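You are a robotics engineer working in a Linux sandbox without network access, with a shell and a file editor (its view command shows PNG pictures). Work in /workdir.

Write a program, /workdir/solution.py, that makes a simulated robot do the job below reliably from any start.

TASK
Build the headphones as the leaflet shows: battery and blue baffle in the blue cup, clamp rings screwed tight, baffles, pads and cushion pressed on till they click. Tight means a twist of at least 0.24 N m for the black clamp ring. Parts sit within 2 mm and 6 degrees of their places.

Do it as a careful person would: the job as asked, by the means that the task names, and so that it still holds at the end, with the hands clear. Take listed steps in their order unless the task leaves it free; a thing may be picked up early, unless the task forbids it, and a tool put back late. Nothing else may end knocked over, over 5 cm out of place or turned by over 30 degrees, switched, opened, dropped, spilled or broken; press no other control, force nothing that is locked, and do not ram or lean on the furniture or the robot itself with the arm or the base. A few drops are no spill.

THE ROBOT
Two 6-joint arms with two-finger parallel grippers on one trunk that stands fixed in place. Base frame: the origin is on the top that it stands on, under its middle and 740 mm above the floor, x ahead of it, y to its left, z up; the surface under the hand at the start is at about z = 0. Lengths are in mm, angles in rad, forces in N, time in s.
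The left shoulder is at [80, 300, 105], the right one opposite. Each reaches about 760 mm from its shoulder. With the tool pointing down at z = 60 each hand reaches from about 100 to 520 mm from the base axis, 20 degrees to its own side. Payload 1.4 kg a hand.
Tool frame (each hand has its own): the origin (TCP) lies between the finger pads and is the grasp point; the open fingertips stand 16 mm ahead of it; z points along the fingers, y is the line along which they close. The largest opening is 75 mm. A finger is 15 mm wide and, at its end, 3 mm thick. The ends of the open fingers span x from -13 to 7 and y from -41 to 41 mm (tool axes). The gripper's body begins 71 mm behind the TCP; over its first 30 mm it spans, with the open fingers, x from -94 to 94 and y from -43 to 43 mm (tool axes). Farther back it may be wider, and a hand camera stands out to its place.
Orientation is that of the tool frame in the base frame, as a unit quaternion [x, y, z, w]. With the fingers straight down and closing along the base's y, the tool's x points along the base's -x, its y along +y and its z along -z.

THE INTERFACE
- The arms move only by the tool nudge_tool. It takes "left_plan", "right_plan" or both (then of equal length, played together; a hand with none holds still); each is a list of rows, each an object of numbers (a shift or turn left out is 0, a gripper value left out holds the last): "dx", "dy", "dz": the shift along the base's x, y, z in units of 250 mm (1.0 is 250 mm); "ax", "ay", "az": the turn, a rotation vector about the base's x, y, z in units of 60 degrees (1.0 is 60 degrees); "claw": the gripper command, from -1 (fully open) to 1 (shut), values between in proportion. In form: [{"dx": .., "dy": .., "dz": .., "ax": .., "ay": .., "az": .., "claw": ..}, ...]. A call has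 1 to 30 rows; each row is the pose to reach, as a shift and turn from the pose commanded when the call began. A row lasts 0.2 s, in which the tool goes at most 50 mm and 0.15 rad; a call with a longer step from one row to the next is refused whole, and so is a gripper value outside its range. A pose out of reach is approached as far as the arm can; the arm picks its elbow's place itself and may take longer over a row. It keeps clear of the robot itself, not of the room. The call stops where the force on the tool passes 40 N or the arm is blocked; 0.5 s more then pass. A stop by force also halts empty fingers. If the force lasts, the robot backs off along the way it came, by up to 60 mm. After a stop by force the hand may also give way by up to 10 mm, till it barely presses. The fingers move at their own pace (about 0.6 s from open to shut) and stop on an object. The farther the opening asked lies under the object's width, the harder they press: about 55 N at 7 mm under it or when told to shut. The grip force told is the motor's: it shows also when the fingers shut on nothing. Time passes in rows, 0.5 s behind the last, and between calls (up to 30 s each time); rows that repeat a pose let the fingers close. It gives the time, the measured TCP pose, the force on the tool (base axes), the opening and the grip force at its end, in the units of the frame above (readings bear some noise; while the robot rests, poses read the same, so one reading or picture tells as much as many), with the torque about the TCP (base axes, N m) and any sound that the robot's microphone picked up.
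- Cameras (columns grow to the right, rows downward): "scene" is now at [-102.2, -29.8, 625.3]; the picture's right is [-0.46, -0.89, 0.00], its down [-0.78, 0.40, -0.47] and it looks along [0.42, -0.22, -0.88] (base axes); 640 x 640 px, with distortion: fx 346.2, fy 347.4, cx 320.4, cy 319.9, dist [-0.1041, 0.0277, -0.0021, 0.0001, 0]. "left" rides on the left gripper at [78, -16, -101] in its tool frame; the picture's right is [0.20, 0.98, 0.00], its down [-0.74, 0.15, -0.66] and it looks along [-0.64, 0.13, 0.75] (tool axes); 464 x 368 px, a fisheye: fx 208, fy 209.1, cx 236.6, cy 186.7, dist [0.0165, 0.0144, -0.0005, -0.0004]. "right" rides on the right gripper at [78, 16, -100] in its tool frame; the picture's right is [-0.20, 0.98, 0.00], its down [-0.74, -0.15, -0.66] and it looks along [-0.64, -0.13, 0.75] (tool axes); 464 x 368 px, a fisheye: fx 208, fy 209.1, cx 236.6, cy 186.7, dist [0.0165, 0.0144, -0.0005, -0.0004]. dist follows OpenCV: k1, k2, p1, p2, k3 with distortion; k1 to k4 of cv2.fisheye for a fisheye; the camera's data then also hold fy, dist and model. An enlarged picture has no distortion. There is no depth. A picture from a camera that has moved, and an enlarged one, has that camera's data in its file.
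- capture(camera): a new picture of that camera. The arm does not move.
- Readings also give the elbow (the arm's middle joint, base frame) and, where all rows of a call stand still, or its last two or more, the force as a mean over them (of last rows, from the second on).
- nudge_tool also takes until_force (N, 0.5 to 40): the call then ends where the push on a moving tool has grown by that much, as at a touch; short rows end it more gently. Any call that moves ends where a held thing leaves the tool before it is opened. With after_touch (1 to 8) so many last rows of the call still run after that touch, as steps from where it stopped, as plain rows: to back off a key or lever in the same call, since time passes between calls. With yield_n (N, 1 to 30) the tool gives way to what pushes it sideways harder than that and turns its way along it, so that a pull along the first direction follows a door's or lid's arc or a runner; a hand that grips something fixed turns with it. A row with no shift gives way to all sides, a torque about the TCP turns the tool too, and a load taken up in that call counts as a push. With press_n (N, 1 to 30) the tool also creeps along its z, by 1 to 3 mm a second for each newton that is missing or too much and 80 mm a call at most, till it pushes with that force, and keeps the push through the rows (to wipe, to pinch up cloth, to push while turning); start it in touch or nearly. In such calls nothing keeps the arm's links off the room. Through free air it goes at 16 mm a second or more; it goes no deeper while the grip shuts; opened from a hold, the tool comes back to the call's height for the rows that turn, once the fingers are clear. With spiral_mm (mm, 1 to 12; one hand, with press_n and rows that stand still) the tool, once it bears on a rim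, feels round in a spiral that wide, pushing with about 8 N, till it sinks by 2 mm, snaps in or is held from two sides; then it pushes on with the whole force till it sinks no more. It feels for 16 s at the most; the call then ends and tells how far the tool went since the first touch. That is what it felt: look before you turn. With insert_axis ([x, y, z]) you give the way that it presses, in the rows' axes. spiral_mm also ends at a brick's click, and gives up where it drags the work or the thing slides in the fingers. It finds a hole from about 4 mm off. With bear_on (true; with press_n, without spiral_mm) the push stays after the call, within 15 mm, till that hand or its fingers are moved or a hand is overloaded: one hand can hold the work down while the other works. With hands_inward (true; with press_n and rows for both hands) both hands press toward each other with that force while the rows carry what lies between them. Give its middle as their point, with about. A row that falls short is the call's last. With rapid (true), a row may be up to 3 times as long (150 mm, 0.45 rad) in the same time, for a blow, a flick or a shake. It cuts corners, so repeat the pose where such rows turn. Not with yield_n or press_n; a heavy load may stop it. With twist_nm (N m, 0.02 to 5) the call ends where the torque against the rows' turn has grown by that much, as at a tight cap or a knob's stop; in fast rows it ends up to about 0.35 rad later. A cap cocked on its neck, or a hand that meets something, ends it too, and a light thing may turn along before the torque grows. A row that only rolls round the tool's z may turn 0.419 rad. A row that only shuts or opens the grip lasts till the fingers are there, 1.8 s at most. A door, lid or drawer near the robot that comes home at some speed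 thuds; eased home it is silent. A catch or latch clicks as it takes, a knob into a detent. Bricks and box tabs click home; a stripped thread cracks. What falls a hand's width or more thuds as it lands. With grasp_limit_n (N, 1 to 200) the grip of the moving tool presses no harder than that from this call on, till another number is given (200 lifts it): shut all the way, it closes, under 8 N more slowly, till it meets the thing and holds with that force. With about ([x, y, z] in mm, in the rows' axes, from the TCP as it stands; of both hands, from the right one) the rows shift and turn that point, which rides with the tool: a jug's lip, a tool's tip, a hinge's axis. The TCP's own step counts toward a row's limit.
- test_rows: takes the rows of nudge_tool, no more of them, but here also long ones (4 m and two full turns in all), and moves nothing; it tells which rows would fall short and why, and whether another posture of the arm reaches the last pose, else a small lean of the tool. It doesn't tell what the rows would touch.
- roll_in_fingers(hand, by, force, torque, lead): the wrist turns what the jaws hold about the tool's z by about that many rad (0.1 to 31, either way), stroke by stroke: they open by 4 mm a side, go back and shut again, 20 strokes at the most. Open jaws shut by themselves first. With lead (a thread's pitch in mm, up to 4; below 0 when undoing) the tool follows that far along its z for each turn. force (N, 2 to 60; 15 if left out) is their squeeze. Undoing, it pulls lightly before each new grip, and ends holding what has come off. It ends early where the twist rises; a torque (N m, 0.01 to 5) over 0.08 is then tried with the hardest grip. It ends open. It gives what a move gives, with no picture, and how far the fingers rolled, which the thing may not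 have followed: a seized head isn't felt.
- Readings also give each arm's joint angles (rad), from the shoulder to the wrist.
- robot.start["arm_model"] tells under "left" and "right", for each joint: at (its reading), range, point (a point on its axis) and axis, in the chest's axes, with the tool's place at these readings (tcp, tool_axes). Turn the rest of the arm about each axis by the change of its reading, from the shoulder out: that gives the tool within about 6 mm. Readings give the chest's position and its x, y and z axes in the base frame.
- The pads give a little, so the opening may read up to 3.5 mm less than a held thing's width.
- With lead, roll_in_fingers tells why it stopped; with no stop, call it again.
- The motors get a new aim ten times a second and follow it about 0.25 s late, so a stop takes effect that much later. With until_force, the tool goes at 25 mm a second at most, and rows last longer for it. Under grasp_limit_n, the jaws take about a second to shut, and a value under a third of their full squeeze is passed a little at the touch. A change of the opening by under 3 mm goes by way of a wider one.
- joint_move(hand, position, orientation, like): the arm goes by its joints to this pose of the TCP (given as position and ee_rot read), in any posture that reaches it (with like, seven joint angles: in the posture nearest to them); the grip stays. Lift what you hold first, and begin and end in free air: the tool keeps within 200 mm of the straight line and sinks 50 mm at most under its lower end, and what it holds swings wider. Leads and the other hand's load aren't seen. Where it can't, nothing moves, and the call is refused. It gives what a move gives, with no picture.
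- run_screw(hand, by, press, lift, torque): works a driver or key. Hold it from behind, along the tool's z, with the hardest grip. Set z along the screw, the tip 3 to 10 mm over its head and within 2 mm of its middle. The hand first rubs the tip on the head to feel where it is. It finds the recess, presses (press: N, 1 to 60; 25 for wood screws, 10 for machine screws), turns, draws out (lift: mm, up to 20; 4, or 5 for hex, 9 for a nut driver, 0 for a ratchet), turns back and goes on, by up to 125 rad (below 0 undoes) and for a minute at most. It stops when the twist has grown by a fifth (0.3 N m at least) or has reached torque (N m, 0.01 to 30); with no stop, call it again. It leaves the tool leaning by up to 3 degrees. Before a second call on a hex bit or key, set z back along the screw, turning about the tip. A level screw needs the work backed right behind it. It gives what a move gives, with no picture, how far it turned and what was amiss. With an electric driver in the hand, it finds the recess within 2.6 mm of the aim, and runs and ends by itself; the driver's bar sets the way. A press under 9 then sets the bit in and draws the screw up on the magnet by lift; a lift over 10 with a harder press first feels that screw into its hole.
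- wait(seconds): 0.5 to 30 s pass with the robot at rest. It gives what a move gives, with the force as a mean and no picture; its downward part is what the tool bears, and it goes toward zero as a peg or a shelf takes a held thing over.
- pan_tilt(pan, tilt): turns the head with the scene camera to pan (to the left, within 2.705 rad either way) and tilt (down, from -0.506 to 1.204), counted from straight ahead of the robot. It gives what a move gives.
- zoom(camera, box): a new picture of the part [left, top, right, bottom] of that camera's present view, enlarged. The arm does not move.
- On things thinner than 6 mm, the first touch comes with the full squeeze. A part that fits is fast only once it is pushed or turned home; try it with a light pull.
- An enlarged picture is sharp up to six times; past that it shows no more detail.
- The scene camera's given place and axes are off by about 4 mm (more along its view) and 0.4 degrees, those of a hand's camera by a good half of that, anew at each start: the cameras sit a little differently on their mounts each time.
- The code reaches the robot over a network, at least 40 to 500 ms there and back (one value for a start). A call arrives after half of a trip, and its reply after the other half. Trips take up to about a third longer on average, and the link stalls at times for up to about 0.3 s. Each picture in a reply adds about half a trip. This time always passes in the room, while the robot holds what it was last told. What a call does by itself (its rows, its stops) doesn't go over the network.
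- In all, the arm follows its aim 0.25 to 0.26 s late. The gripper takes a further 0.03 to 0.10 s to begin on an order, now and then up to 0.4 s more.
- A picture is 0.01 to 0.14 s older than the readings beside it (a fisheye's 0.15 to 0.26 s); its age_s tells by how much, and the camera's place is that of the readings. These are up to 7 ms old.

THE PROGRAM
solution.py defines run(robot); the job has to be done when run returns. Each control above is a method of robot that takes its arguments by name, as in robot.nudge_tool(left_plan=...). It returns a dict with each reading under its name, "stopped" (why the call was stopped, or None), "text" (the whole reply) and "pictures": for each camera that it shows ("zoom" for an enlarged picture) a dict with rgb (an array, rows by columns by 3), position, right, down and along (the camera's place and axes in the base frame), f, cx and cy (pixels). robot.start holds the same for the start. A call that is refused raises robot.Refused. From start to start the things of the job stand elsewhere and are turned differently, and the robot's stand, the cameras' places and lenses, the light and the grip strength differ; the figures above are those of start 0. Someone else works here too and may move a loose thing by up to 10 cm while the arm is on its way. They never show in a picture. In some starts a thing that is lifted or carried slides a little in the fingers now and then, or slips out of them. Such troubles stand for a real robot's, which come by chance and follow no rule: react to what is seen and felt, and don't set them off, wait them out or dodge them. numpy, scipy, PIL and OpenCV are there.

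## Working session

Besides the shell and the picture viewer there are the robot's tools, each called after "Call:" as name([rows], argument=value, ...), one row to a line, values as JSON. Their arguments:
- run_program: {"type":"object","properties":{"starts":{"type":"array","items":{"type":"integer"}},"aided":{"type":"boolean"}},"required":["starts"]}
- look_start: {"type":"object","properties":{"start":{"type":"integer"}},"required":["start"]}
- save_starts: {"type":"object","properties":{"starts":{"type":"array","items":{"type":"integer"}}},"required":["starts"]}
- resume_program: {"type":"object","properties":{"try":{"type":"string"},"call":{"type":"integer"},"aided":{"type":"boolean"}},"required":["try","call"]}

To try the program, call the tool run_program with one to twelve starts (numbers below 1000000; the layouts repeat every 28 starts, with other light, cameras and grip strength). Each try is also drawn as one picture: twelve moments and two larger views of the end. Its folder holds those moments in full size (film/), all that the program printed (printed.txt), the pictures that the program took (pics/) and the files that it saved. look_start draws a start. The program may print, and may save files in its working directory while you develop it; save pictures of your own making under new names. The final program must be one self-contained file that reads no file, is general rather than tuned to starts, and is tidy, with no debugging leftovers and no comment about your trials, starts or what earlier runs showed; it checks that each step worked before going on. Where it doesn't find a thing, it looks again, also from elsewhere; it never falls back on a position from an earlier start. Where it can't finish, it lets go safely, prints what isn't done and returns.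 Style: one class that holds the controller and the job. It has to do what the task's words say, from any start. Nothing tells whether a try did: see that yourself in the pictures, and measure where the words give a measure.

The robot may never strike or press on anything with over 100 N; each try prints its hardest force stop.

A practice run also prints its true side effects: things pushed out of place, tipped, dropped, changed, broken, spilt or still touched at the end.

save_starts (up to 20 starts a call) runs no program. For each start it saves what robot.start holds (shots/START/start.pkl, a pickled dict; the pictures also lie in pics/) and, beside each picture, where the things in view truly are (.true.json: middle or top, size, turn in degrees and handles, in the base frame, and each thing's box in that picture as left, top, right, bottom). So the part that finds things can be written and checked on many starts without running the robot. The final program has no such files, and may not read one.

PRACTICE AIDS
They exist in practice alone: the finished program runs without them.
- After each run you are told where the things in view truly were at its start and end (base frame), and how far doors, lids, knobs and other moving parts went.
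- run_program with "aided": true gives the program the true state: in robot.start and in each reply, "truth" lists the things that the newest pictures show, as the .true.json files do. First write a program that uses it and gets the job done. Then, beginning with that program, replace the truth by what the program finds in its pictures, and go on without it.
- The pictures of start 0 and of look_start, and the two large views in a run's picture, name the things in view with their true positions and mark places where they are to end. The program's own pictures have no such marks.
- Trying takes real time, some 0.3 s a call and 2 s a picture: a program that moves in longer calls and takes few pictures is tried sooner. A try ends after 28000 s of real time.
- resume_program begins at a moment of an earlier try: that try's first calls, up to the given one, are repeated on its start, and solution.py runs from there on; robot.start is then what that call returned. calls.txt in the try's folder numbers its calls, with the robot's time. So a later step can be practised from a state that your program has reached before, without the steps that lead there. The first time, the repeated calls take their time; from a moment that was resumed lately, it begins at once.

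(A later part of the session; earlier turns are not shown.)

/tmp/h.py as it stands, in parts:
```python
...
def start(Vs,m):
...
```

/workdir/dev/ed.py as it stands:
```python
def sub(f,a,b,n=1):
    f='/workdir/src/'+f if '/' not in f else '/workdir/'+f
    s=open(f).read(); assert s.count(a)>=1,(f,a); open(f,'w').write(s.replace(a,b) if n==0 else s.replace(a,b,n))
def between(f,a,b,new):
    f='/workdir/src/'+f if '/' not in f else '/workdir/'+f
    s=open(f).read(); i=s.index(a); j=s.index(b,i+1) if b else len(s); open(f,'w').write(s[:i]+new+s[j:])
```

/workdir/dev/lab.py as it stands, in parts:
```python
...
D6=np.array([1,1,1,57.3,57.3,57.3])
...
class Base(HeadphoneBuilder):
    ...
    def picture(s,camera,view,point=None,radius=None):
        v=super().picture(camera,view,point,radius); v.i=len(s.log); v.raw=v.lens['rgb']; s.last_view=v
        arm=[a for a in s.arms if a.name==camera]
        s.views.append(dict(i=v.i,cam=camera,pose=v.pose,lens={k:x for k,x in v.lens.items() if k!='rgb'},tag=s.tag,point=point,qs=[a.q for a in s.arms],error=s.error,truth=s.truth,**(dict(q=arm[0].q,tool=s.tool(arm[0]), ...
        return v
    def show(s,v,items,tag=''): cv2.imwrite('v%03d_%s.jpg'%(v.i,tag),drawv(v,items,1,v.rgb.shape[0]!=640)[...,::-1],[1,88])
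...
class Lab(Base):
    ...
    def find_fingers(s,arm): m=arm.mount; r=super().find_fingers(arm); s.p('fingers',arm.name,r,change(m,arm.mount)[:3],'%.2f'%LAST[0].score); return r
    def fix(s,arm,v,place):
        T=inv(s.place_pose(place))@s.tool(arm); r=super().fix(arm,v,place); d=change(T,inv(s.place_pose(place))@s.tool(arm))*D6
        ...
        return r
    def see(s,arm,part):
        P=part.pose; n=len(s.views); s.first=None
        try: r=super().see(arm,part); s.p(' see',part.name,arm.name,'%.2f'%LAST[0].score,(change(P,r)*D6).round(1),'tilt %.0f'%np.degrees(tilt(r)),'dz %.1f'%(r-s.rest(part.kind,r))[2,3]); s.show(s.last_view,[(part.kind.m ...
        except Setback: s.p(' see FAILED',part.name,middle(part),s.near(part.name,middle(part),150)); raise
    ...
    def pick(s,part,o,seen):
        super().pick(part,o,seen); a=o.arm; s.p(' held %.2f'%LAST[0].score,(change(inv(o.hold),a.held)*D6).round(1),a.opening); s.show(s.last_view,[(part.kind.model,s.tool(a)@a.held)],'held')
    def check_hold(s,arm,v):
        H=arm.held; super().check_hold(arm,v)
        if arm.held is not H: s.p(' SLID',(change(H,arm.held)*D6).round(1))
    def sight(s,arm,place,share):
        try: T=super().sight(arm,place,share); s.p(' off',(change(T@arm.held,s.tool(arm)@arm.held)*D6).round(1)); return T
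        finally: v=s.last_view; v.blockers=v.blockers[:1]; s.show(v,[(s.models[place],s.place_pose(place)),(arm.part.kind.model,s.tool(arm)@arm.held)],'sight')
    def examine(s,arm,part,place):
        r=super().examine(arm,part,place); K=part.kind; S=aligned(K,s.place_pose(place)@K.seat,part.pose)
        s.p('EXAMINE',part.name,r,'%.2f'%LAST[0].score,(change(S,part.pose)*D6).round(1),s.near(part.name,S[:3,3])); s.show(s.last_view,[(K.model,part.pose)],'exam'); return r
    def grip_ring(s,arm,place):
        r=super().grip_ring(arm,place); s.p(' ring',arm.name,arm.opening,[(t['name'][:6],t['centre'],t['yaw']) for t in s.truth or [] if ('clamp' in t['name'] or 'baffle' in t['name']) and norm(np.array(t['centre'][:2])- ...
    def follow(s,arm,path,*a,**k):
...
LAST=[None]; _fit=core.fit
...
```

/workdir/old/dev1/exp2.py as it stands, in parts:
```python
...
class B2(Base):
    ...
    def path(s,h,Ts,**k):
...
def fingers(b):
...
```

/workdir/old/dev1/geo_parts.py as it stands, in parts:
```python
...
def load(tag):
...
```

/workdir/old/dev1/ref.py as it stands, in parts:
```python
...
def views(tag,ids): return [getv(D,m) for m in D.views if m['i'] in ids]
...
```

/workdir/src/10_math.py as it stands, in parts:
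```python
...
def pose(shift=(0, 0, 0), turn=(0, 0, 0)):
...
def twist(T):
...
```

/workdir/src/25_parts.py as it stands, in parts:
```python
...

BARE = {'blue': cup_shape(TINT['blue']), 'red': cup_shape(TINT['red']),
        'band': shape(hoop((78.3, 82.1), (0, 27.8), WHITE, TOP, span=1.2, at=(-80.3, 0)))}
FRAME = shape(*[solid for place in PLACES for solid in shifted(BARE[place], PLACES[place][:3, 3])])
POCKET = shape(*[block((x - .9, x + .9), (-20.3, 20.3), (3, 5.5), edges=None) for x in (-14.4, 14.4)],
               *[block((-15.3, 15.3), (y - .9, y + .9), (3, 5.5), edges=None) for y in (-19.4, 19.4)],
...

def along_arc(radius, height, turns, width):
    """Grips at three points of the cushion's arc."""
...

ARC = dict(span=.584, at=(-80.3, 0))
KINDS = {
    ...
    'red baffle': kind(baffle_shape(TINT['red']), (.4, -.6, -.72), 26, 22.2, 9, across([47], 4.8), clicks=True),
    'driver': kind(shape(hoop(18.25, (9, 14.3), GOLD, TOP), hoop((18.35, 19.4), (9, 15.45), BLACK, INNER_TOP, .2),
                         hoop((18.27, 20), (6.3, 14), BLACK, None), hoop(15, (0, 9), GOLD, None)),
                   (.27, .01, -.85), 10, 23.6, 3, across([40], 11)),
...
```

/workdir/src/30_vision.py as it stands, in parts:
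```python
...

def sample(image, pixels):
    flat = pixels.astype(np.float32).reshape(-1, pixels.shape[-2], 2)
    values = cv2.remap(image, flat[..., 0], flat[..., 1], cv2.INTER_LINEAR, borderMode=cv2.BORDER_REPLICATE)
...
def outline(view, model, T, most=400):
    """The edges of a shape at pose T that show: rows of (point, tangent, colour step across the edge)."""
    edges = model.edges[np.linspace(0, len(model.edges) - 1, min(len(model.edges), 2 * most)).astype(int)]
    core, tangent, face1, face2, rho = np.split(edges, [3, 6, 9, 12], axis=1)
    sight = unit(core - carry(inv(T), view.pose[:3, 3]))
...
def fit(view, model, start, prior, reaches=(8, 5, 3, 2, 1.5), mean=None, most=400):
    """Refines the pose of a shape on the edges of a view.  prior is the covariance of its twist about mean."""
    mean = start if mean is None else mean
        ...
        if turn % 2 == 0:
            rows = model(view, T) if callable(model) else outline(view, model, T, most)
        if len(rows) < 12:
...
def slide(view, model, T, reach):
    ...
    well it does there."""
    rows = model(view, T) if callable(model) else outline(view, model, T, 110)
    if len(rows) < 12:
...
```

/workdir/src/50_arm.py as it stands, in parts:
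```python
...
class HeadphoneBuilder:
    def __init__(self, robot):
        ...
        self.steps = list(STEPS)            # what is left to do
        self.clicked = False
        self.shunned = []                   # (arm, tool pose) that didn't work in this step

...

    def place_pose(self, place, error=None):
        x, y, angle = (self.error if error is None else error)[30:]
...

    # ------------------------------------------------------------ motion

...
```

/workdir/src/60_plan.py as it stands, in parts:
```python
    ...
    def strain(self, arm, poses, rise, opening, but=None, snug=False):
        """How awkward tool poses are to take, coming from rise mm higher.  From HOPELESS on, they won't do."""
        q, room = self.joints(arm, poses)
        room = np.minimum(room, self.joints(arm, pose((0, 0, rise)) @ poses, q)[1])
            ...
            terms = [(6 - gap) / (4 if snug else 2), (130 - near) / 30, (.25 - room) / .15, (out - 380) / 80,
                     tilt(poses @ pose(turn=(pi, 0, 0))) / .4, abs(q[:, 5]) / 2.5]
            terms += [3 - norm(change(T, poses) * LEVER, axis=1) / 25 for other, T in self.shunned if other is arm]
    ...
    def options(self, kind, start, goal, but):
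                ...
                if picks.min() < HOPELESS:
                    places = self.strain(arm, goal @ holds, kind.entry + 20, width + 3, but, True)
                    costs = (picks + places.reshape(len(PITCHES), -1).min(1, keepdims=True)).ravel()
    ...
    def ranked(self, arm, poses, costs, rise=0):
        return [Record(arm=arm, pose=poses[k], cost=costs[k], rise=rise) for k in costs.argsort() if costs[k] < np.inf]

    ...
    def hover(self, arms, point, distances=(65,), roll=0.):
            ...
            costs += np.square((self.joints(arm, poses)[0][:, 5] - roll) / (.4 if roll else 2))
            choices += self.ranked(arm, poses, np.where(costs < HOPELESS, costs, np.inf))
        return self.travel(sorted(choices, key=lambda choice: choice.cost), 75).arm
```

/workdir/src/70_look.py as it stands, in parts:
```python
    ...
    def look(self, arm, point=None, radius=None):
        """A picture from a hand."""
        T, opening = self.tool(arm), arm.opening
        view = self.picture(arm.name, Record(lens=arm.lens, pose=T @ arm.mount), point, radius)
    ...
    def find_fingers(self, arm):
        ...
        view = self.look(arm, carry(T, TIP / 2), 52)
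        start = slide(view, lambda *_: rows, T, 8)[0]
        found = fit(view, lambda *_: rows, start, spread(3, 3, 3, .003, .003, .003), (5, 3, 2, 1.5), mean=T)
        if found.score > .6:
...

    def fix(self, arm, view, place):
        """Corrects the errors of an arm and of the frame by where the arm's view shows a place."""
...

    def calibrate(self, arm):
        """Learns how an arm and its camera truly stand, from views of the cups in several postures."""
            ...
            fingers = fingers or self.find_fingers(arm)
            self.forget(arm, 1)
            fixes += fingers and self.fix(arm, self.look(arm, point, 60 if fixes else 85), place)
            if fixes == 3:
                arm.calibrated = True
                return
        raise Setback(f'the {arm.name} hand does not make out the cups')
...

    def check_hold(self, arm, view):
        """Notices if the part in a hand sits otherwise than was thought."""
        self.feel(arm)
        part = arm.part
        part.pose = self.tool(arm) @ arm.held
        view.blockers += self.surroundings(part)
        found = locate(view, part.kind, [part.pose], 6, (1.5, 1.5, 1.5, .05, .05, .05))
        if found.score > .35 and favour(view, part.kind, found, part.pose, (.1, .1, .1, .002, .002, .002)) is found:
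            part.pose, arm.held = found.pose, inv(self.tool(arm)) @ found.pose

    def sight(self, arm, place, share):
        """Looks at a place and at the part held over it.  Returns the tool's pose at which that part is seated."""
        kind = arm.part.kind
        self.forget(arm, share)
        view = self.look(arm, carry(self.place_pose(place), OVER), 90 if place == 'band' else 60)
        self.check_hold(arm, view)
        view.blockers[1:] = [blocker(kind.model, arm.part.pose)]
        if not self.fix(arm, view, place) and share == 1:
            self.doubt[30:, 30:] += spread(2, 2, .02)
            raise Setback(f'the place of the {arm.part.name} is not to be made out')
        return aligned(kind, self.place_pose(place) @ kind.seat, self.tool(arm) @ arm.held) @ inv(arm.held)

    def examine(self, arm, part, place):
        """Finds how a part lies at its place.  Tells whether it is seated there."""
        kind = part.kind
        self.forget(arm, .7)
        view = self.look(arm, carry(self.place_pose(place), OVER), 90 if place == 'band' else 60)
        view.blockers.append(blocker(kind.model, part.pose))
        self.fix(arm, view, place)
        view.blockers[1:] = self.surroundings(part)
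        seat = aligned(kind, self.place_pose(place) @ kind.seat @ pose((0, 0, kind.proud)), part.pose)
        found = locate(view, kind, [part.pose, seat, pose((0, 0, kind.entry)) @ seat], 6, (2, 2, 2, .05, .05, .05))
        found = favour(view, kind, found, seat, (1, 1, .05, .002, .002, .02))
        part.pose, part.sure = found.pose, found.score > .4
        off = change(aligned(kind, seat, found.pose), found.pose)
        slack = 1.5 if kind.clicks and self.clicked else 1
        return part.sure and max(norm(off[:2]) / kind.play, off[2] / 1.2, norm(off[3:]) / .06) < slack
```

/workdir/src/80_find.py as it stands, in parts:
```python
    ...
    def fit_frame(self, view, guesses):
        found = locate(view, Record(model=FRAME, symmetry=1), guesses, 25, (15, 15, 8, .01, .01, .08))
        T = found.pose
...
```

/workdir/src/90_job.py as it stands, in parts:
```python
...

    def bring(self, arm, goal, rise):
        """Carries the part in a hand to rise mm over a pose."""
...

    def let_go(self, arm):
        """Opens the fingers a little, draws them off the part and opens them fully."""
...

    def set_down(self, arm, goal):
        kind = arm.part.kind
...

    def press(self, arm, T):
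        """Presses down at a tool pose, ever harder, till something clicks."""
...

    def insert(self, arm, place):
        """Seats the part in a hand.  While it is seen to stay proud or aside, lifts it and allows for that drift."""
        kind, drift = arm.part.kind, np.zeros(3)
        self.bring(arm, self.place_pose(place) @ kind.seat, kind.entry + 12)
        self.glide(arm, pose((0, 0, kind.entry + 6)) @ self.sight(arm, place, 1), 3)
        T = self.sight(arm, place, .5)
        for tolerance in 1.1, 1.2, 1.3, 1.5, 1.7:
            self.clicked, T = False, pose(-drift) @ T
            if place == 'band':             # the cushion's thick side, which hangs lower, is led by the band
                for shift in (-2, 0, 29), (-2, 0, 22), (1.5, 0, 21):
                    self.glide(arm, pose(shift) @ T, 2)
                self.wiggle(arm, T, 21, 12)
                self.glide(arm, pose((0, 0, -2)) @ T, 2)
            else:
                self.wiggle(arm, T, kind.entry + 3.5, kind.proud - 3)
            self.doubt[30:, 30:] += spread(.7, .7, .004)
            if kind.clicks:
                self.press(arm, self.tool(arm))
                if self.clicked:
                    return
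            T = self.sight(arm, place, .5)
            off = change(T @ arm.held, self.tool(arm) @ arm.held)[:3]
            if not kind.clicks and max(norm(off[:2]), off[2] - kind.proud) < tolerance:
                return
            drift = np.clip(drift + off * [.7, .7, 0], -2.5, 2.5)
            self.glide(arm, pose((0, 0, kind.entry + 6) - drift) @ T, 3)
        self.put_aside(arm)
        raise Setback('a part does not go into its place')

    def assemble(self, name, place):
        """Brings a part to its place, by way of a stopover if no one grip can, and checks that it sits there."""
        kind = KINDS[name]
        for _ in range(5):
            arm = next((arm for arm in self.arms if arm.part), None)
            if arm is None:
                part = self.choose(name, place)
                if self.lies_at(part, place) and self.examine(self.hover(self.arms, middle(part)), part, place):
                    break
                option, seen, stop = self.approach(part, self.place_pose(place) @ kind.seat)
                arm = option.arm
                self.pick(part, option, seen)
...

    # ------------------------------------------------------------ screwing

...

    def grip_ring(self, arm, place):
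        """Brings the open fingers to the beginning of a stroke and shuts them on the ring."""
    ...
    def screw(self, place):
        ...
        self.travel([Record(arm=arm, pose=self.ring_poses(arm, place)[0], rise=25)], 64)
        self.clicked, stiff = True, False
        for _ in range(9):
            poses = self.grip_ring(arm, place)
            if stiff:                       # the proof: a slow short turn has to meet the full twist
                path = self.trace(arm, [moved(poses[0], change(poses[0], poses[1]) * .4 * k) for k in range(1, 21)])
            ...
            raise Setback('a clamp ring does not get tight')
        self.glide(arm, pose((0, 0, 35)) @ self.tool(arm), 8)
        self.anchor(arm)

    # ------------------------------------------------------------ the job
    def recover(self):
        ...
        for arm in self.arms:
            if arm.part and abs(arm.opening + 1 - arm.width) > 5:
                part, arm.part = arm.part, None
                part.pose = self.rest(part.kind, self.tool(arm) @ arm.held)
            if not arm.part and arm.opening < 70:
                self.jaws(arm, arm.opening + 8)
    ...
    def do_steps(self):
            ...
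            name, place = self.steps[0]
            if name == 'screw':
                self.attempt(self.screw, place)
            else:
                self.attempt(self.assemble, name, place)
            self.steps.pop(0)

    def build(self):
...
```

```bash
cd /workdir; for s in 41 47 53; do echo == $s; dev/lg 028_start$s ' fix ' 110 | grep "heard\|STEP screw\|STEP assemble ring\|stroke.*True"; done; dev/lg 028_start53 'XXX' 150 | awk '/STEP assemble module/{f=1} /STEP assemble felt/{exit} f' | head; python3 - <<'E'
import sys; sys.path.insert(0,'/workdir/dev')
from lab import *
import json
for s in range(28):
    st=pickle.load(open('/workdir/shots/%d/start.pkl'%s,'rb')) if os.path.exists('/workdir/shots/%d/start.pkl'%s) else None
    if s==0: print(st.keys() if st else None, os.listdir('/workdir/shots/0'), os.listdir('/workdir/shots/0/pics') if os.path.exists('/workdir/shots/0/pics') else '')
E
cat dev/truths.py | head -20; cat dev/tsurvey.py; cat dev/core.py | head -30
```

```text
== 41
[191 315] ! nudge_tool None {'heard': 'snap'}
[218 363] ! nudge_tool None {'heard': 'snap'}
[327 523] STEP assemble ring red cpu 31
[344 554] ! nudge_tool None {'heard': 'pop'}
[351 561] STEP screw red cpu 33
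[362 586] ! nudge_tool None {'heard': 'snap'}
[407 677] stroke 0.4 True dq6 -0.87 [0, 0.09, 0.01] [0.2, 1, -0.2]
[426 704] stroke 0.4 True dq6 -0.07 [0.15, 0.09, -0.12] [3.8, -3.1, 1.9]
[436 716] stroke 0.35 True dq6 -0.20 [0.1, 0.03, -0.01] [0.9, -1.7, 1.3]
[441 722] STEP assemble ring blue cpu 36
[466 758] STEP screw blue cpu 37
[518 864] stroke 0.4 True dq6 -1.01 [-0.15, 0.09, -0.16] [1.2, 0.1, 1.1]
[528 882] stroke 0.35 True dq6 -0.47 [-0.05, -0.07, -0.08] [0.7, -0.6, 0.5]
[549 912] ! nudge_tool None {'heard': 'snap'}
== 47
[202 319] ! nudge_tool None {'heard': 'snap'}
[224 353] ! nudge_tool None {'heard': 'snap'}
[337 525] STEP assemble ring red cpu 31
[362 568] STEP screw red cpu 33
[417 677] stroke 0.4 True dq6 0.62 [-0.11, 0.09, -0.03] [3, -0.2, 0.3]
[427 693] stroke 0.35 True dq6 0.52 [-0.13, 0.04, -0.02] [1, -0.1, 0.6]
[432 699] STEP assemble ring blue cpu 35
[452 736] ! nudge_tool None {'heard': 'pop'}
[459 743] STEP screw blue cpu 36
[470 770] ! nudge_tool None {'heard': 'snap'}
[517 862] stroke 0.4 True dq6 0.66 [-0.11, -0.11, -0.06] [0.8, 1.1, 1.1]
[527 877] stroke 0.35 True dq6 0.35 [-0.09, -0.16, -0.04] [2, 1.7, 0.7]
[549 910] ! nudge_tool None {'heard': 'snap'}
[572 946] ! nudge_tool None {'heard': 'snap'}
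[601 997] ! nudge_tool None {'heard': 'snap'}
== 53
[242 433] ! nudge_tool None {'heard': 'snap'}
[267 476] ! nudge_tool None {'heard': 'snap'}
[380 655] STEP assemble ring red cpu 63
[398 688] ! nudge_tool None {'heard': 'pop'}
[405 696] STEP screw red cpu 65
[415 719] ! nudge_tool None {'heard': 'snap'}
[457 815] stroke 0.4 True dq6 -1.34 [0.05, 0.04, 0.04] [0.2, 0.3, 0.2]
[473 842] stroke 0.4 True dq6 -0.04 [0.25, 0.09, -0.12] [0.2, -0.3, 0.5]
[483 853] stroke 0.35 True dq6 -0.04 [0, 0.1, -0.09] [0.3, -0.5, -0.1]
[488 859] STEP assemble ring blue cpu 67
[506 892] ! nudge_tool None {'heard': 'pop'}
[513 900] STEP screw blue cpu 69
[521 916] ! nudge_tool None {'heard': 'snap'}
[565 1012] stroke 0.4 True dq6 -0.71 [0, 0.07, -0.02] [1.4, -0.2, -0.3]
[573 1024] stroke 0.35 True dq6 -0.24 [0, -0.01, -0.05] [1.5, -0.6, 0.3]
[596 1062] ! nudge_tool None {'heard': 'snap'}
[621 1102] ! nudge_tool None {'heard': 'snap'}
[84 145] STEP assemble module red cpu 24
[126 227] ! test right hand would fall short: row 12, 13 (row 12: the arm would meet the other arm; short by 15.0 mm and 0.035 rad; no clear posture r
[127 227] ! test right hand would fall short: row 10, 11, 12, 13 (row 10: the arm would meet the other arm; short by 11.0 mm and 0.017 rad; no clear p
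[133 240] survey 15 views; missing {} []
[140 258] see FAILED module [143.35 43.81 5.01] [([74, 28, 5], 0)]
[140 258] SETBACK the module is not where it was ['approach', 'approach', 'see']
[145 269] see module left 0.87 [1.1 -1.1 1.8 1.2 0 -0.5] tilt 0 dz 2.2
[145 269] option left cost 1.0 pick 0.0 pitch 0.00 at [76 28 5.] stop None
[147 271] see module left 0.74 [0.3 -0.2 1.6 -0 0 0.1] tilt 0 dz 1.6
[153 278] held 0.60 [-3.5 -0 0.7 1.1 -1.3 0.6] 23.9
dict_keys(['stopped', 'text', 'time_s', 'left_position', 'left_ee_rot', 'left_force', 'left_torque', 'left_grip_width', 'left_finger_force', 'left_joint angles', 'left_elbow', 'right_position', 'right_ee_rot', 'right_force', 'right_torque', 'right_grip_width', 'right_finger_force', 'right_joint angles', 'right_elbow', 'chest position', 'chest axes', 'head pan, tilt', 'pictures', 'arm_model']) ['start.pkl', 'pics'] ['000_scene.png', '000_left.json', '000_left.png', '000_scene.json', '000_scene.true.json', '000_right.true.json', '000_right.png', '000_left.true.json', '000_right.json']
import pickle,numpy as np,json,glob
def truths(n):
    T={}
    for f in glob.glob(f'/workdir/shots/{n}/**/*.true.json',recursive=True):
        d=json.load(open(f)); d=d if isinstance(d,list) else d.get('things',d)
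        for t in d: T[(t['name'],tuple(t['centre']))]=t
    T=list(T.values()); B=[t for t in T if 'board' in t['name']]; F=[t for t in T if 'frame' in t['name']]; b=[t for t in T if 'battery' in t['name']]
    F=np.array(F[0]['centre'][:2]) if F else np.array(B[0]['centre'][:2])+[8,0] if B else np.array(b[0]['centre'][:2])+[130,-150]
    return F,T
import sys; sys.path.insert(0,'/workdir/dev')
from lab import *
from truths import truths
class Off(HeadphoneBuilder):
    def note(s,name,T,merit): s.cands.append((name,T,merit)); super().note(name,T,merit)
def make(D):
    st=pickle.load(open(f'/workdir/shots/{D.n%28}/start.pkl','rb')); b=Off(Record(start=st)); b.cands=[]; return b
if __name__=='__main__':
  for n in map(int,sys.argv[1:]):
    D=loadrun(glob.glob(f'/workdir/runs/*_start{n}')[-1].split('/')[-1]); b=make(D); t0=time.time()
    v=getv(D,D.views[0]); P=b.table_points((120,-600),(520,600),5)+[0,0,25]; sp=[(p,l) for _,(p,l) in zip(range(5),likely_spots(v,CUP,P))]
    print('##',n,'cups',[int(min(norm((p-(D.board@PLACES[c])[:3,3])[:2]) for c in TINT)) for p,l in sp],end=' ')
    v=getv(D,D.views[1]); T,sc=b.fit_frame(v,[pose([8,-8,0])@D.board@yaw(a) for a in(0,.15)]); print('frame %.2f'%sc,(change(D.board,T)*D6)[[0,1,5]],'wrong %.2f'%b.fit_frame(v,[pose([0,132,0])@D.board,pose([0,-132,0])@D.board])[1])
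    b.board=T; off=(T-D.board)[:3,3]; vs=[getv(D,m) for m in D.views if m['tag']=='tile']; TT={(t['name'],tuple(t['centre'])):t for v in vs for t in v.truth if kind_of(t)}
    for a,q in zip(b.arms,vs[0].qs): a.q=q
    P=b.table_points((-70,T[1,3]-520),(680,T[1,3]+520),4); L=carry(inv(T),P); P=P[~((L[:,0]>160)&(abs(L[:,1])<240))&(norm(abs(L[:,:2]+[70,0])-[0,66],axis=1)>45)]; seen=np.zeros(len(P),bool)
    for v in vs: seen|=b.search(v,P)
    out=[]
    for t in TT.values():
        c=np.array(t['centre'])+off; p=[p for p in b.loose if p.name==kind_of(t) and norm(middle(p)-c)<15]
        if p:
            p=p[0]; p.ok=1; e=norm(middle(p)-c); dt=np.degrees(tilt(p.pose))-t['tilt']; dy=0 if p.kind.symmetry==24 or t['tilt']>5 else np.degrees(wrap(p.kind.symmetry*twist(inv(true_pose(t))@p.pose)[5])/p.kind.symmetry)
            if e>9 or abs(dt)>12 or abs(dy)>8 or p.merit<1.35: out.append('%s m%.2f e%.0f dt%.0f/%d dy%.0f'%(p.name,p.merit,e,dt,t['tilt'],dy))
        else: out.append('MISS %s %s t%d seen%d'%(kind_of(t),(c-T[:3,3])[:2].round(),t['tilt'],seen[norm(P-c,axis=1).argmin()]))
    out+=['FALSE %s %s m%.2f'%(p.name,(middle(p)-T[:3,3])[:2].round(),p.merit) for p in b.loose if not hasattr(p,'ok')]
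    fc=[(nm,round(float(m),2)) for nm,X,m in b.cands if not any(kind_of(t)==nm and norm(np.array(t['centre'])+off-carry(X,KINDS[nm].middle))<15 for t in TT.values())]
    print('  %.0fs'%(time.time()-t0),len(b.loose),'; '.join(out),'| fc',fc)
import glob,pickle,sys,os
_src=''.join(open(f).read() for f in sorted(glob.glob('/workdir/src/*.py')))
import linecache; linecache.cache['SRC']=(len(_src),None,_src.splitlines(True),'SRC'); exec(compile(_src,'SRC','exec'))
from mont import mont
np.set_printoptions(precision=2,suppress=True,linewidth=220)
def V(c):
    v=Record(lens={k:c[k] for k in c if k!='rgb'},raw=c['rgb'],rgb=cv2.GaussianBlur(c['rgb'].astype(np.float32),(0,0),.7),pose=axes_pose(c['position'],[c['right'],c['down'],c['along']]),blockers=[])
    return v
def drawv(v,items,scale=1.5,flip=True):
    im=cv2.resize(np.clip(getattr(v,'raw',v.rgb),0,255).astype(np.uint8),None,fx=scale,fy=scale,interpolation=cv2.INTER_CUBIC)
    for m,T in items:
        rows=m(v,T) if callable(m) else outline(v,m,T)
        if not len(rows): continue
        for u,w in zip((project(v,carry(T,rows[:,:3]))+.5)*scale-.5,rows[:,6:9]): cv2.circle(im,(int(u[0]*16),int(u[1]*16)),12,(0,255,0) if w.any() else (255,0,255),-1,cv2.LINE_AA,4)
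    return np.ascontiguousarray(im[::-1,::-1]) if flip else im
def loadv(tag):
    C=[]
    for n in(2,22,23,14):
        for p in pickle.load(open(f'/workdir/runs/006_start{n}/data.pkl','rb'))['pics']:
            if tag in p['tag']: v=V(p); v.n=n; v.P=p['P']; v.tag=p['tag']; v.true=[t for t in p['truth'] if norm(np.array(t['centre'])-p['P'])<3]; C.append(v)
    return C
def bundle(C,build,g,free,its=6,prior=spread(20,20,20,.1,.1,.1),reaches=(4,3,2,2,1.5,1.5,1.5,1.5,1.5,1.5),quiet=False):
    """C: views with .T ; build(g dict)->shape"""
    g=dict(g); ng=len(free); h=np.array([.01]*3+[1e-4]*3)
    def pts(m,v,T,idx,flip):
        e=m.edges[idx]; sight=unit(e[:,:3]-carry(inv(T),v.pose[:3,3])); side=unit(np.cross(e[:,3:6],sight))*flip
        return e[:,:3]+e[:,12:13]*side
    for it in range(its):
        n=ng+6*len(C); A=np.zeros((n,n)); B=np.zeros(n); rs=[]; m=build(g); ms=[]
        for k in free:
```

```bash
cd /workdir; cp -r src old/src_028
python3 - <<'E'
import sys; sys.path.insert(0,'dev')
from ed import *
# parts
between('25_parts.py',"FRAME = shape(*[solid","POCKET =",'''CLAMP = [hoop((17.5, 26.2), (40.2, 42.2), BLACK, (-1, 0, 0)), hoop(17.45, (38, 40.25), WHITE, None)]
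''')
sub('25_parts.py',"BARE = {'blue'",'''def frame_shape(models):
    return shape(*[solid for place in PLACES for solid in shifted(models[place], PLACES[place][:3, 3])])


BARE = {'blue\'''')
between('25_parts.py',"def along_arc","ARC = dict",'''def mid_arc(radius, height, turns, width):
    """Grips at the middle of the cushion's arc; anywhere else it would swing in the fingers."""
    return [(pose((radius - 80.3, 0, height)) @ turn, width) for turn in turns]


''')
sub('25_parts.py',"along_arc(","mid_arc(",0)
sub('25_parts.py',"hoop((18.35, 19.4), (9, 15.45), BLACK, INNER_TOP, .2)","hoop((18.35, 19.4), (9, 15.45), GREY, INNER_TOP, .2)")
sub('25_parts.py',"hoop((18.27, 20), (6.3, 14), BLACK, None)","hoop((18.27, 20), (6.3, 14), GREY, None)")
# vision
sub('30_vision.py',"""    edges = model.edges[np.linspace(0, len(model.edges) - 1, min(len(model.edges), 2 * most)).astype(int)]
""","""    edges = model.edges[in_frame(view, project(view, carry(T, model.edges[:, :3])), -50)]
    edges = edges[np.linspace(0, len(edges) - 1, min(len(edges), 2 * most)).astype(int)]
""")
sub('30_vision.py',"""def sample(image, pixels):
""","""def sample(image, pixels):
""")
# arm
sub('50_arm.py',"        self.clicked = False\n","        self.clicked = True                 # False while a click is waited for\n")
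between('50_arm.py',"    def place_pose","    # ------------------------------------------------------------ motion",'''    def frame_pose(self, error=None):
        x, y, angle = (self.error if error is None else error)[30:]
        return self.board @ pose((x, y, 0), (0, 0, angle))

    def place_pose(self, place):
        return self.frame_pose() @ PLACES[place]

''')
# plan
sub('60_plan.py',"""        return [Record(arm=arm, pose=poses[k], cost=costs[k], rise=rise) for k in costs.argsort() if costs[k] < np.inf]""",
"""        return [Record(arm=arm, pose=poses[k], cost=costs[k], rise=rise) for k in costs.argsort() if costs[k] < HOPELESS]""")
sub('60_plan.py',"self.ranked(arm, poses, np.where(costs < HOPELESS, costs, np.inf))","self.ranked(arm, poses, costs)")
# look
between('70_look.py',"    def fix(","    def calibrate",'''    def fix(self, arm, view):
        """Corrects the errors of an arm and of the frame by where the arm's view shows the frame."""
        T, model, tool = self.frame_pose(), frame_shape(self.models), self.tool(arm)
        slope = np.array([twist(inv(T) @ tool @ inv(self.tool(arm, error=error)) @ self.frame_pose(error))
                          for error in self.error + 1e-4 * np.eye(33)]).T / 1e-4
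        prior, rows = slope @ self.doubt @ slope.T, outline(view, model, T)
        reach = 5 + 2 * np.sqrt(np.diag(prior) @ [1, 1, 0, 0, 0, 100 ** 2])
        depths = np.outer((-8, 0, 8) if reach > 15 else [0], view.pose[:3, 2])
        starts = [T] + [slide(view, rows, pose(depth) @ T, reach)[0] for depth in depths]
        found = max((fit(view, rows, start, prior * 4, reaches, mean=T) for start in starts
                     for reaches in ((8, 5, 3, 2, 1.5), (3, 2, 1.5))), key=lambda found: found.score)
        found = fit(view, model, found.pose, prior, (2, 1.5), mean=T)
        if found.score < .45 or found.count < 25:
            return False
        gain = self.doubt @ slope.T @ inv(prior)
        self.error = self.error + gain @ twist(inv(T) @ found.pose)
        self.doubt = self.doubt - gain @ (prior - inv(inv(prior) + found.info)) @ gain.T
        view.pose = self.tool(arm) @ arm.mount
        return True

    def watch(self, arm, place, share, part=None):
        """Fixes the frame by a close view of a place, after a wide one if the arm has moved much or the place is
        the band, which looks the same all along.  Returns the close view, and whether the frame was made out."""
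        fixed = False
        for close in (False, True) if share == 1 or place == 'band' else (True,):
            self.forget(arm, .3 if fixed else share)
            point = carry(self.place_pose(place), OVER) if close else None
            view = self.look(arm, point, 90 if place == 'band' else 60)
            if part:
                view.blockers.append(blocker(part.kind.model, self.tool(arm) @ arm.held if arm.part else part.pose))
            fixed |= self.fix(arm, view)
        del view.blockers[1:]
        if not fixed:
            self.doubt[30:, 30:] += spread(2, 2, .02)
        return view, fixed

''')
sub('70_look.py',"""            self.forget(arm, 1)
            fixes += fingers and self.fix(arm, self.look(arm, point, 60 if fixes else 85), place)
""","""            self.forget(arm, 1)
            if fingers and self.fix(arm, self.look(arm, point, 60 if fixes else 85)):
                fixes += 1
                self.fix(arm, self.look(arm))
""")
sub('70_look.py',"slide(view, lambda *_: rows, T, 8)","slide(view, rows, T, 8)")
sub('70_look.py',"fit(view, lambda *_: rows, start,","fit(view, rows, start,")
sub('30_vision.py',"model(view, T) if callable(model) else outline(view, model, T, most)","outline(view, model, T, most) if isinstance(model, Record) else model")
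sub('30_vision.py',"model(view, T) if callable(model) else outline(view, model, T, 110)","outline(view, model, T, 110) if isinstance(model, Record) else model")
sub('30_vision.py','"""Refines the pose of a shape on the edges of a view.  prior is the covariance of its twist about mean."""','"""Refines the pose of a shape (or an outline) on a view.  prior is the covariance of its twist about mean."""')
between('70_look.py',"    def check_hold",None,'''    def check_hold(self, arm, view):
        """Notices if the part in a hand has slid or swung between the fingers."""
        self.feel(arm)
        part, tool = arm.part, self.tool(arm)
        part.pose = tool @ arm.held
        view.blockers += self.surroundings(part)
        found = locate(view, part.kind, [part.pose], 6, (1.5, 1.5, 1.5, .05, .05, .05))
        if found.score < .4:
            swung = [tool @ pose(TIP, (0, angle, 0)) @ pose(-TIP) @ arm.held for angle in np.arange(-6, 7) / 4]
            found = locate(view, part.kind, swung, 12, (3, 3, 3, .1, .1, .1))
        if found.score > .4 and favour(view, part.kind, found, part.pose, (.1, .1, .1, .002, .002, .002)) is found:
            slid = norm(change(aligned(part.kind, part.pose, found.pose), found.pose) * LEVER)
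            part.pose, arm.held = found.pose, inv(tool) @ found.pose
            if slid > 35:
                raise Setback(f'the {part.name} has slid in the fingers')

    def sight(self, arm, place, share):
        """Looks at a place and at the part held over it.  Returns the tool's pose at which that part is seated."""
        kind = arm.part.kind
        view, fixed = self.watch(arm, place, share, arm.part)
        self.check_hold(arm, view)
        if not fixed and share == 1:
            raise Setback(f'the place of the {arm.part.name} is not to be made out')
        return aligned(kind, self.place_pose(place) @ kind.seat, self.tool(arm) @ arm.held) @ inv(arm.held)

    def examine(self, arm, part, place, share):
        """Finds how a part lies at its place.  Tells whether it is seated there."""
        kind = part.kind
        view = self.watch(arm, place, share, part)[0]
        view.blockers += self.surroundings(part)
        seat = aligned(kind, self.place_pose(place) @ kind.seat @ pose((0, 0, kind.proud)), part.pose)
        found = locate(view, kind, [part.pose, seat, pose((0, 0, kind.entry)) @ seat], 6, (2, 2, 2, .05, .05, .05))
        found = favour(view, kind, found, seat, (1, 1, .05, .002, .002, .02))
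        part.pose, part.sure = found.pose, found.score > .4
        off = change(aligned(kind, seat, found.pose), found.pose)
        return self.clicked and part.sure and max(norm(off[:2]) / kind.play, off[2] / 1.2, norm(off[3:]) / .06) < 1
''')
sub('80_find.py',"Record(model=FRAME, symmetry=1)","Record(model=frame_shape(BARE), symmetry=1)")
# job
between('90_job.py',"    def bring(","    def let_go",'''    def bring(self, arm, goals, rise):
        """Carries the part in a hand to rise mm over the handiest of some poses, and returns that."""
        poses = goals @ inv(arm.held)
        costs = self.strain(arm, poses, rise, arm.width + 3, arm.part, 3) + np.arange(len(poses)) / 500
        choice = self.travel(self.ranked(arm, poses, costs, rise))
        self.feel(arm)
        return choice.pose @ arm.held

''')
between('90_job.py',"    def set_down(","    def press",'''    def set_down(self, arm, goals):
        kind = arm.part.kind
        goal = self.bring(arm, pose((0, 0, 1.5)) @ goals, 15)
        self.check_hold(arm, self.look(arm, carry(self.tool(arm) @ arm.held, kind.middle), kind.radius + 12))
        self.glide(arm, aligned(kind, pose((0, 0, -1.5)) @ goal, self.tool(arm) @ arm.held) @ inv(arm.held), 3)
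        self.let_go(arm)

    def put_aside(self, arm):
        """Sets the part in a hand down on a free spot of the board, as it hangs."""
        part = arm.part
        part.pose = self.tool(arm) @ arm.held
        hanging = pose(-middle(part)) @ part.pose
        self.set_down(arm, np.array([self.rest(part.kind, pose(spot) @ yaw(k * pi / 3) @ hanging)
                                     for spot in self.free_spots(part)[:80] for k in range(6)]))

''')
between('90_job.py',"    def insert(","    # ------------------------------------------------------------ screwing",'''    def insert(self, arm, place):
        """Seats the part in a hand.  While it is seen to stay proud or aside, lifts it and allows for that drift."""
        kind, drift = arm.part.kind, np.zeros(3)
        self.bring(arm, self.place_pose(place) @ kind.seat @ symmetries(kind), kind.entry + 12)
        self.glide(arm, pose((0, 0, kind.entry + 6)) @ self.sight(arm, place, 1), 3)
        T = self.sight(arm, place, .5)
        for tolerance in 1.1, 1.2, 1.3, 1.5, 1.7:
            T = pose(-drift) @ T
            if place == 'band':             # the cushion's thick side, which hangs lower, is led by the band
                for shift in (-2, 0, 29), (-2, 0, 22), (1.5, 0, 21):
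                    self.glide(arm, pose(shift) @ T, 2)
                self.wiggle(arm, T, 21, 12)
                self.glide(arm, pose((0, 0, -2)) @ T, 2)
            else:
                self.wiggle(arm, T, kind.entry + 3.5, kind.proud - 3)
            self.press(arm, self.tool(arm))
            self.doubt[30:, 30:] += spread(.7, .7, .006)
            if kind.clicks and self.clicked:
                return
            T = self.sight(arm, place, .5)
            off = change(T @ arm.held, self.tool(arm) @ arm.held)[:3]
            if self.clicked and max(norm(off[:2]), off[2] - kind.proud) < tolerance:
                return
            drift = np.clip(drift + off * [.7, .7, 0], -2.5, 2.5)
            self.glide(arm, pose((0, 0, kind.entry + 6) - drift) @ T, 3)
        raise Setback(f'the {arm.part.name} does not go into its place')

    def look_over(self, place):
        """Brings an empty hand over a place."""
        return self.hover(self.arms, carry(self.place_pose(place), OVER), (65, 110))

    def assemble(self, name, place):
        """Brings a part to its place, by way of a stopover if no one grip can, and checks that it sits there."""
        kind = KINDS[name]
        for arm in self.arms:
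            if arm.part:                    # after a setback: begin anew, with a free view of the place
                self.put_aside(arm)
                self.watch(self.look_over(place), place, 1)
        for _ in range(5):
            part = self.choose(name, place)
            if self.lies_at(part, place):
                if self.clicked if kind.clicks else self.examine(self.look_over(place), part, place, 1):
                    break
            option, seen, stop = self.approach(part, self.place_pose(place) @ kind.seat)
            self.pick(part, option, seen)
            if stop is not None:
                self.set_down(option.arm, stop @ symmetries(kind))
                continue
            self.insert(option.arm, place)
            self.let_go(option.arm)
            if kind.clicks or self.examine(option.arm, part, place, .7):
                break
        else:
            raise Setback(f'the {name} does not get to its place')
        self.drop(part)
        if place != 'band' and kind.seat[2, 3] > 20:
            self.models[place] = shape(*self.models[place].solids, *shifted(kind.model, kind.seat[:3, 3], kind.clicks))

''')
sub('90_job.py',"""    def grip_ring(self, arm, place):""","""    def grip_ring(self, arm, place, share):""")
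sub('90_job.py',"""        self.forget(arm, .7)
        self.fix(arm, self.look(arm, carry(self.place_pose(place), OVER), 60), place)
""","""        self.watch(arm, place, share)
""")
sub('90_job.py',"""        self.clicked, stiff = True, False
        for _ in range(9):
            poses = self.grip_ring(arm, place)
""","""        stiff = False
        for stroke in range(12):
            poses = self.grip_ring(arm, place, .7 if stroke else 1)
""")
sub('90_job.py',"""        self.glide(arm, pose((0, 0, 35)) @ self.tool(arm), 8)
        self.anchor(arm)
""","""        self.glide(arm, pose((0, 0, 35)) @ self.tool(arm), 8, 75)
        self.anchor(arm)
        self.models[place] = shape(*self.models[place].solids, *CLAMP)
        self.watch(arm, place, 1)
""")
between('90_job.py',"            if arm.part and abs(arm.opening","            if not arm.part and arm.opening < 70",'''            if arm.part and (abs(arm.opening + 1 - arm.width) > 5 or arm.part.kind.clicks and self.clicked):
                part, arm.part = arm.part, None
                part.pose = self.tool(arm) @ arm.held
''')
between('90_job.py',"            if name == 'screw':","            self.steps.pop",'''            if name == 'screw':
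                self.attempt(self.screw, place)
            else:
                self.clicked = not KINDS[name].clicks
                self.attempt(self.assemble, name, place)
''')
E
grep -n "snug" src/*.py
```

```text
src/60_plan.py:38:    def strain(self, arm, poses, rise, opening, but=None, snug=False):
src/60_plan.py:50:            hits = np.max([.5 - ground, (.2 if snug else 1.2) - gap, 45 - near, 12 - self.leeway(arm, q)], 0)
src/60_plan.py:51:            terms = [(6 - gap) / (4 if snug else 2), (130 - near) / 30, (.25 - room) / .15, (out - 380) / 80,
```

```bash
cd /workdir; python3 - <<'E'
import sys; sys.path.insert(0,'dev')
from ed import *
sub('90_job.py',"""                part.pose = self.tool(arm) @ arm.held
            if not arm.part and""","""                part.pose = self.rest(part.kind, self.tool(arm) @ arm.held)
            if not arm.part and""")
sub('60_plan.py',"but=None, snug=False):","but=None, snug=0):")
sub('60_plan.py','"""How awkward tool poses are to take, coming from rise mm higher.  From HOPELESS on, they won\'t do."""','"""How awkward tool poses are to take, coming from rise mm higher.  From HOPELESS on, they won\'t do.\n        snug is by how much the hand may come nearer to things than usual."""')
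sub('60_plan.py',"(.2 if snug else 1.2) - gap,","1.2 - snug - gap,")
sub('60_plan.py',"tilt(poses @ pose(turn=(pi, 0, 0))) / .4, abs(q[:, 5]) / 2.5]","tilt(poses @ pose(turn=(pi, 0, 0))) / .4, abs(q[:, 5]) / 2.5, (.2 - gap) * 3]")
sub('60_plan.py',"width + 3, but, True)","width + 3, but, 1)")
between('70_look.py',"        T, opening = self.tool(arm), arm.opening","        return view\n\n    def face",'''        view = self.picture(arm.name, Record(lens=arm.lens, pose=self.tool(arm) @ arm.mount), point, radius)
        view.blockers = [lambda points: hand_distance(carry(arm.mount @ inv(view.pose), points), arm.opening) - .6]
''')
L='dev/lab.py'
between(L,"    def fix(s,","    def see(s",'''    def fix(s,arm,v):
        place=min(PLACES,key=lambda p:norm((s.place_pose(p)-s.tool(arm))[:2,3])); wide=v.lens.get('model')=='fisheye'
        T=inv(s.place_pose(place))@s.tool(arm); r=super().fix(arm,v); d=change(T,inv(s.place_pose(place))@s.tool(arm))*D6
        s.p(' fix','W' if wide else 'c',place,r,'%.2f %d'%(LAST[0].score,LAST[0].count),d[:3].round(1),'%.1f'%norm(d[3:]),'F',(s.error[30:]*[1,1,57.3]).round(1))
        s.views[-1].update(fixed=v.pose,frame=s.frame_pose(),left=len(s.steps))
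        if wide or not arm.part: s.show(v,[(frame_shape(s.models),s.frame_pose())],'fix')
        return r
''')
between(L,"    def check_hold(s","    def sight(s",'''    def check_hold(s,arm,v):
        H=arm.held
        try: super().check_hold(arm,v)
        finally:
            s.hold_score=LAST[0].score
            if arm.held is not H: s.p(' SLID',(change(H,arm.held)*D6).round(1))
''')
sub(L,"s.p(' off',(change","s.p(' off %.2f'%s.hold_score,(change")
sub(L,"""finally: v=s.last_view; v.blockers=v.blockers[:1]; s.show(v,[(s.models[place],s.place_pose(place)),(arm.part.kind.model,s.tool(arm)@arm.held)],'sight')""",
"""finally: v=s.last_view; v.blockers=v.blockers[:1]; s.show(v,[(arm.part.kind.model,s.tool(arm)@arm.held)],'sight')""")
sub(L,"def examine(s,arm,part,place):\n        r=super().examine(arm,part,place)","def examine(s,arm,part,place,share):\n        r=super().examine(arm,part,place,share)")
sub(L,"def grip_ring(s,arm,place):\n        r=super().grip_ring(arm,place)","def grip_ring(s,arm,place,share):\n        r=super().grip_ring(arm,place,share)")
sub(L,"v.raw=v.lens['rgb']; s.last_view=v","v.raw=v.lens['rgb']; s.last_view=v; fn=sys._getframe(2).f_code.co_name")
sub(L,"tag=s.tag,point=point,","tag=s.tag,fn=fn,point=point,")
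sub(L,"'dz %.1f'%(r-s.rest(part.kind,r))[2,3]); s.show(","'dz %.1f'%(r-s.rest(part.kind,r))[2,3]); s.views[-1].update(name=part.name,found=r,guess=P); s.show(")
sub(L,"a.opening); s.show(","a.opening); s.views[-1].update(name=part.name,found=s.tool(a)@a.held); s.show(")
sub('dev/core.py',"rows=m(v,T) if callable(m) else outline(v,m,T)","rows=outline(v,m,T) if isinstance(m,Record) else m")
E
python3 - <<'E'
import sys; sys.path.insert(0,'/workdir/dev')
from lab import *
t=time.time(); M=frame_shape(BARE); print(len(M.edges),time.time()-t)
m=dict(BARE)
for n in ('blue baffle','driver','grille','ring','pad'):
    k=KINDS[n]
    for p in TINT: m[p]=shape(*m[p].solids,*shifted(k.model,k.seat[:3,3],k.clicks))
t=time.time(); M=frame_shape(m); print(len(M.edges),len(M.solids),time.time()-t)
E
```

```text
1036 0.014592170715332031
2924 43 0.039354562759399414
```

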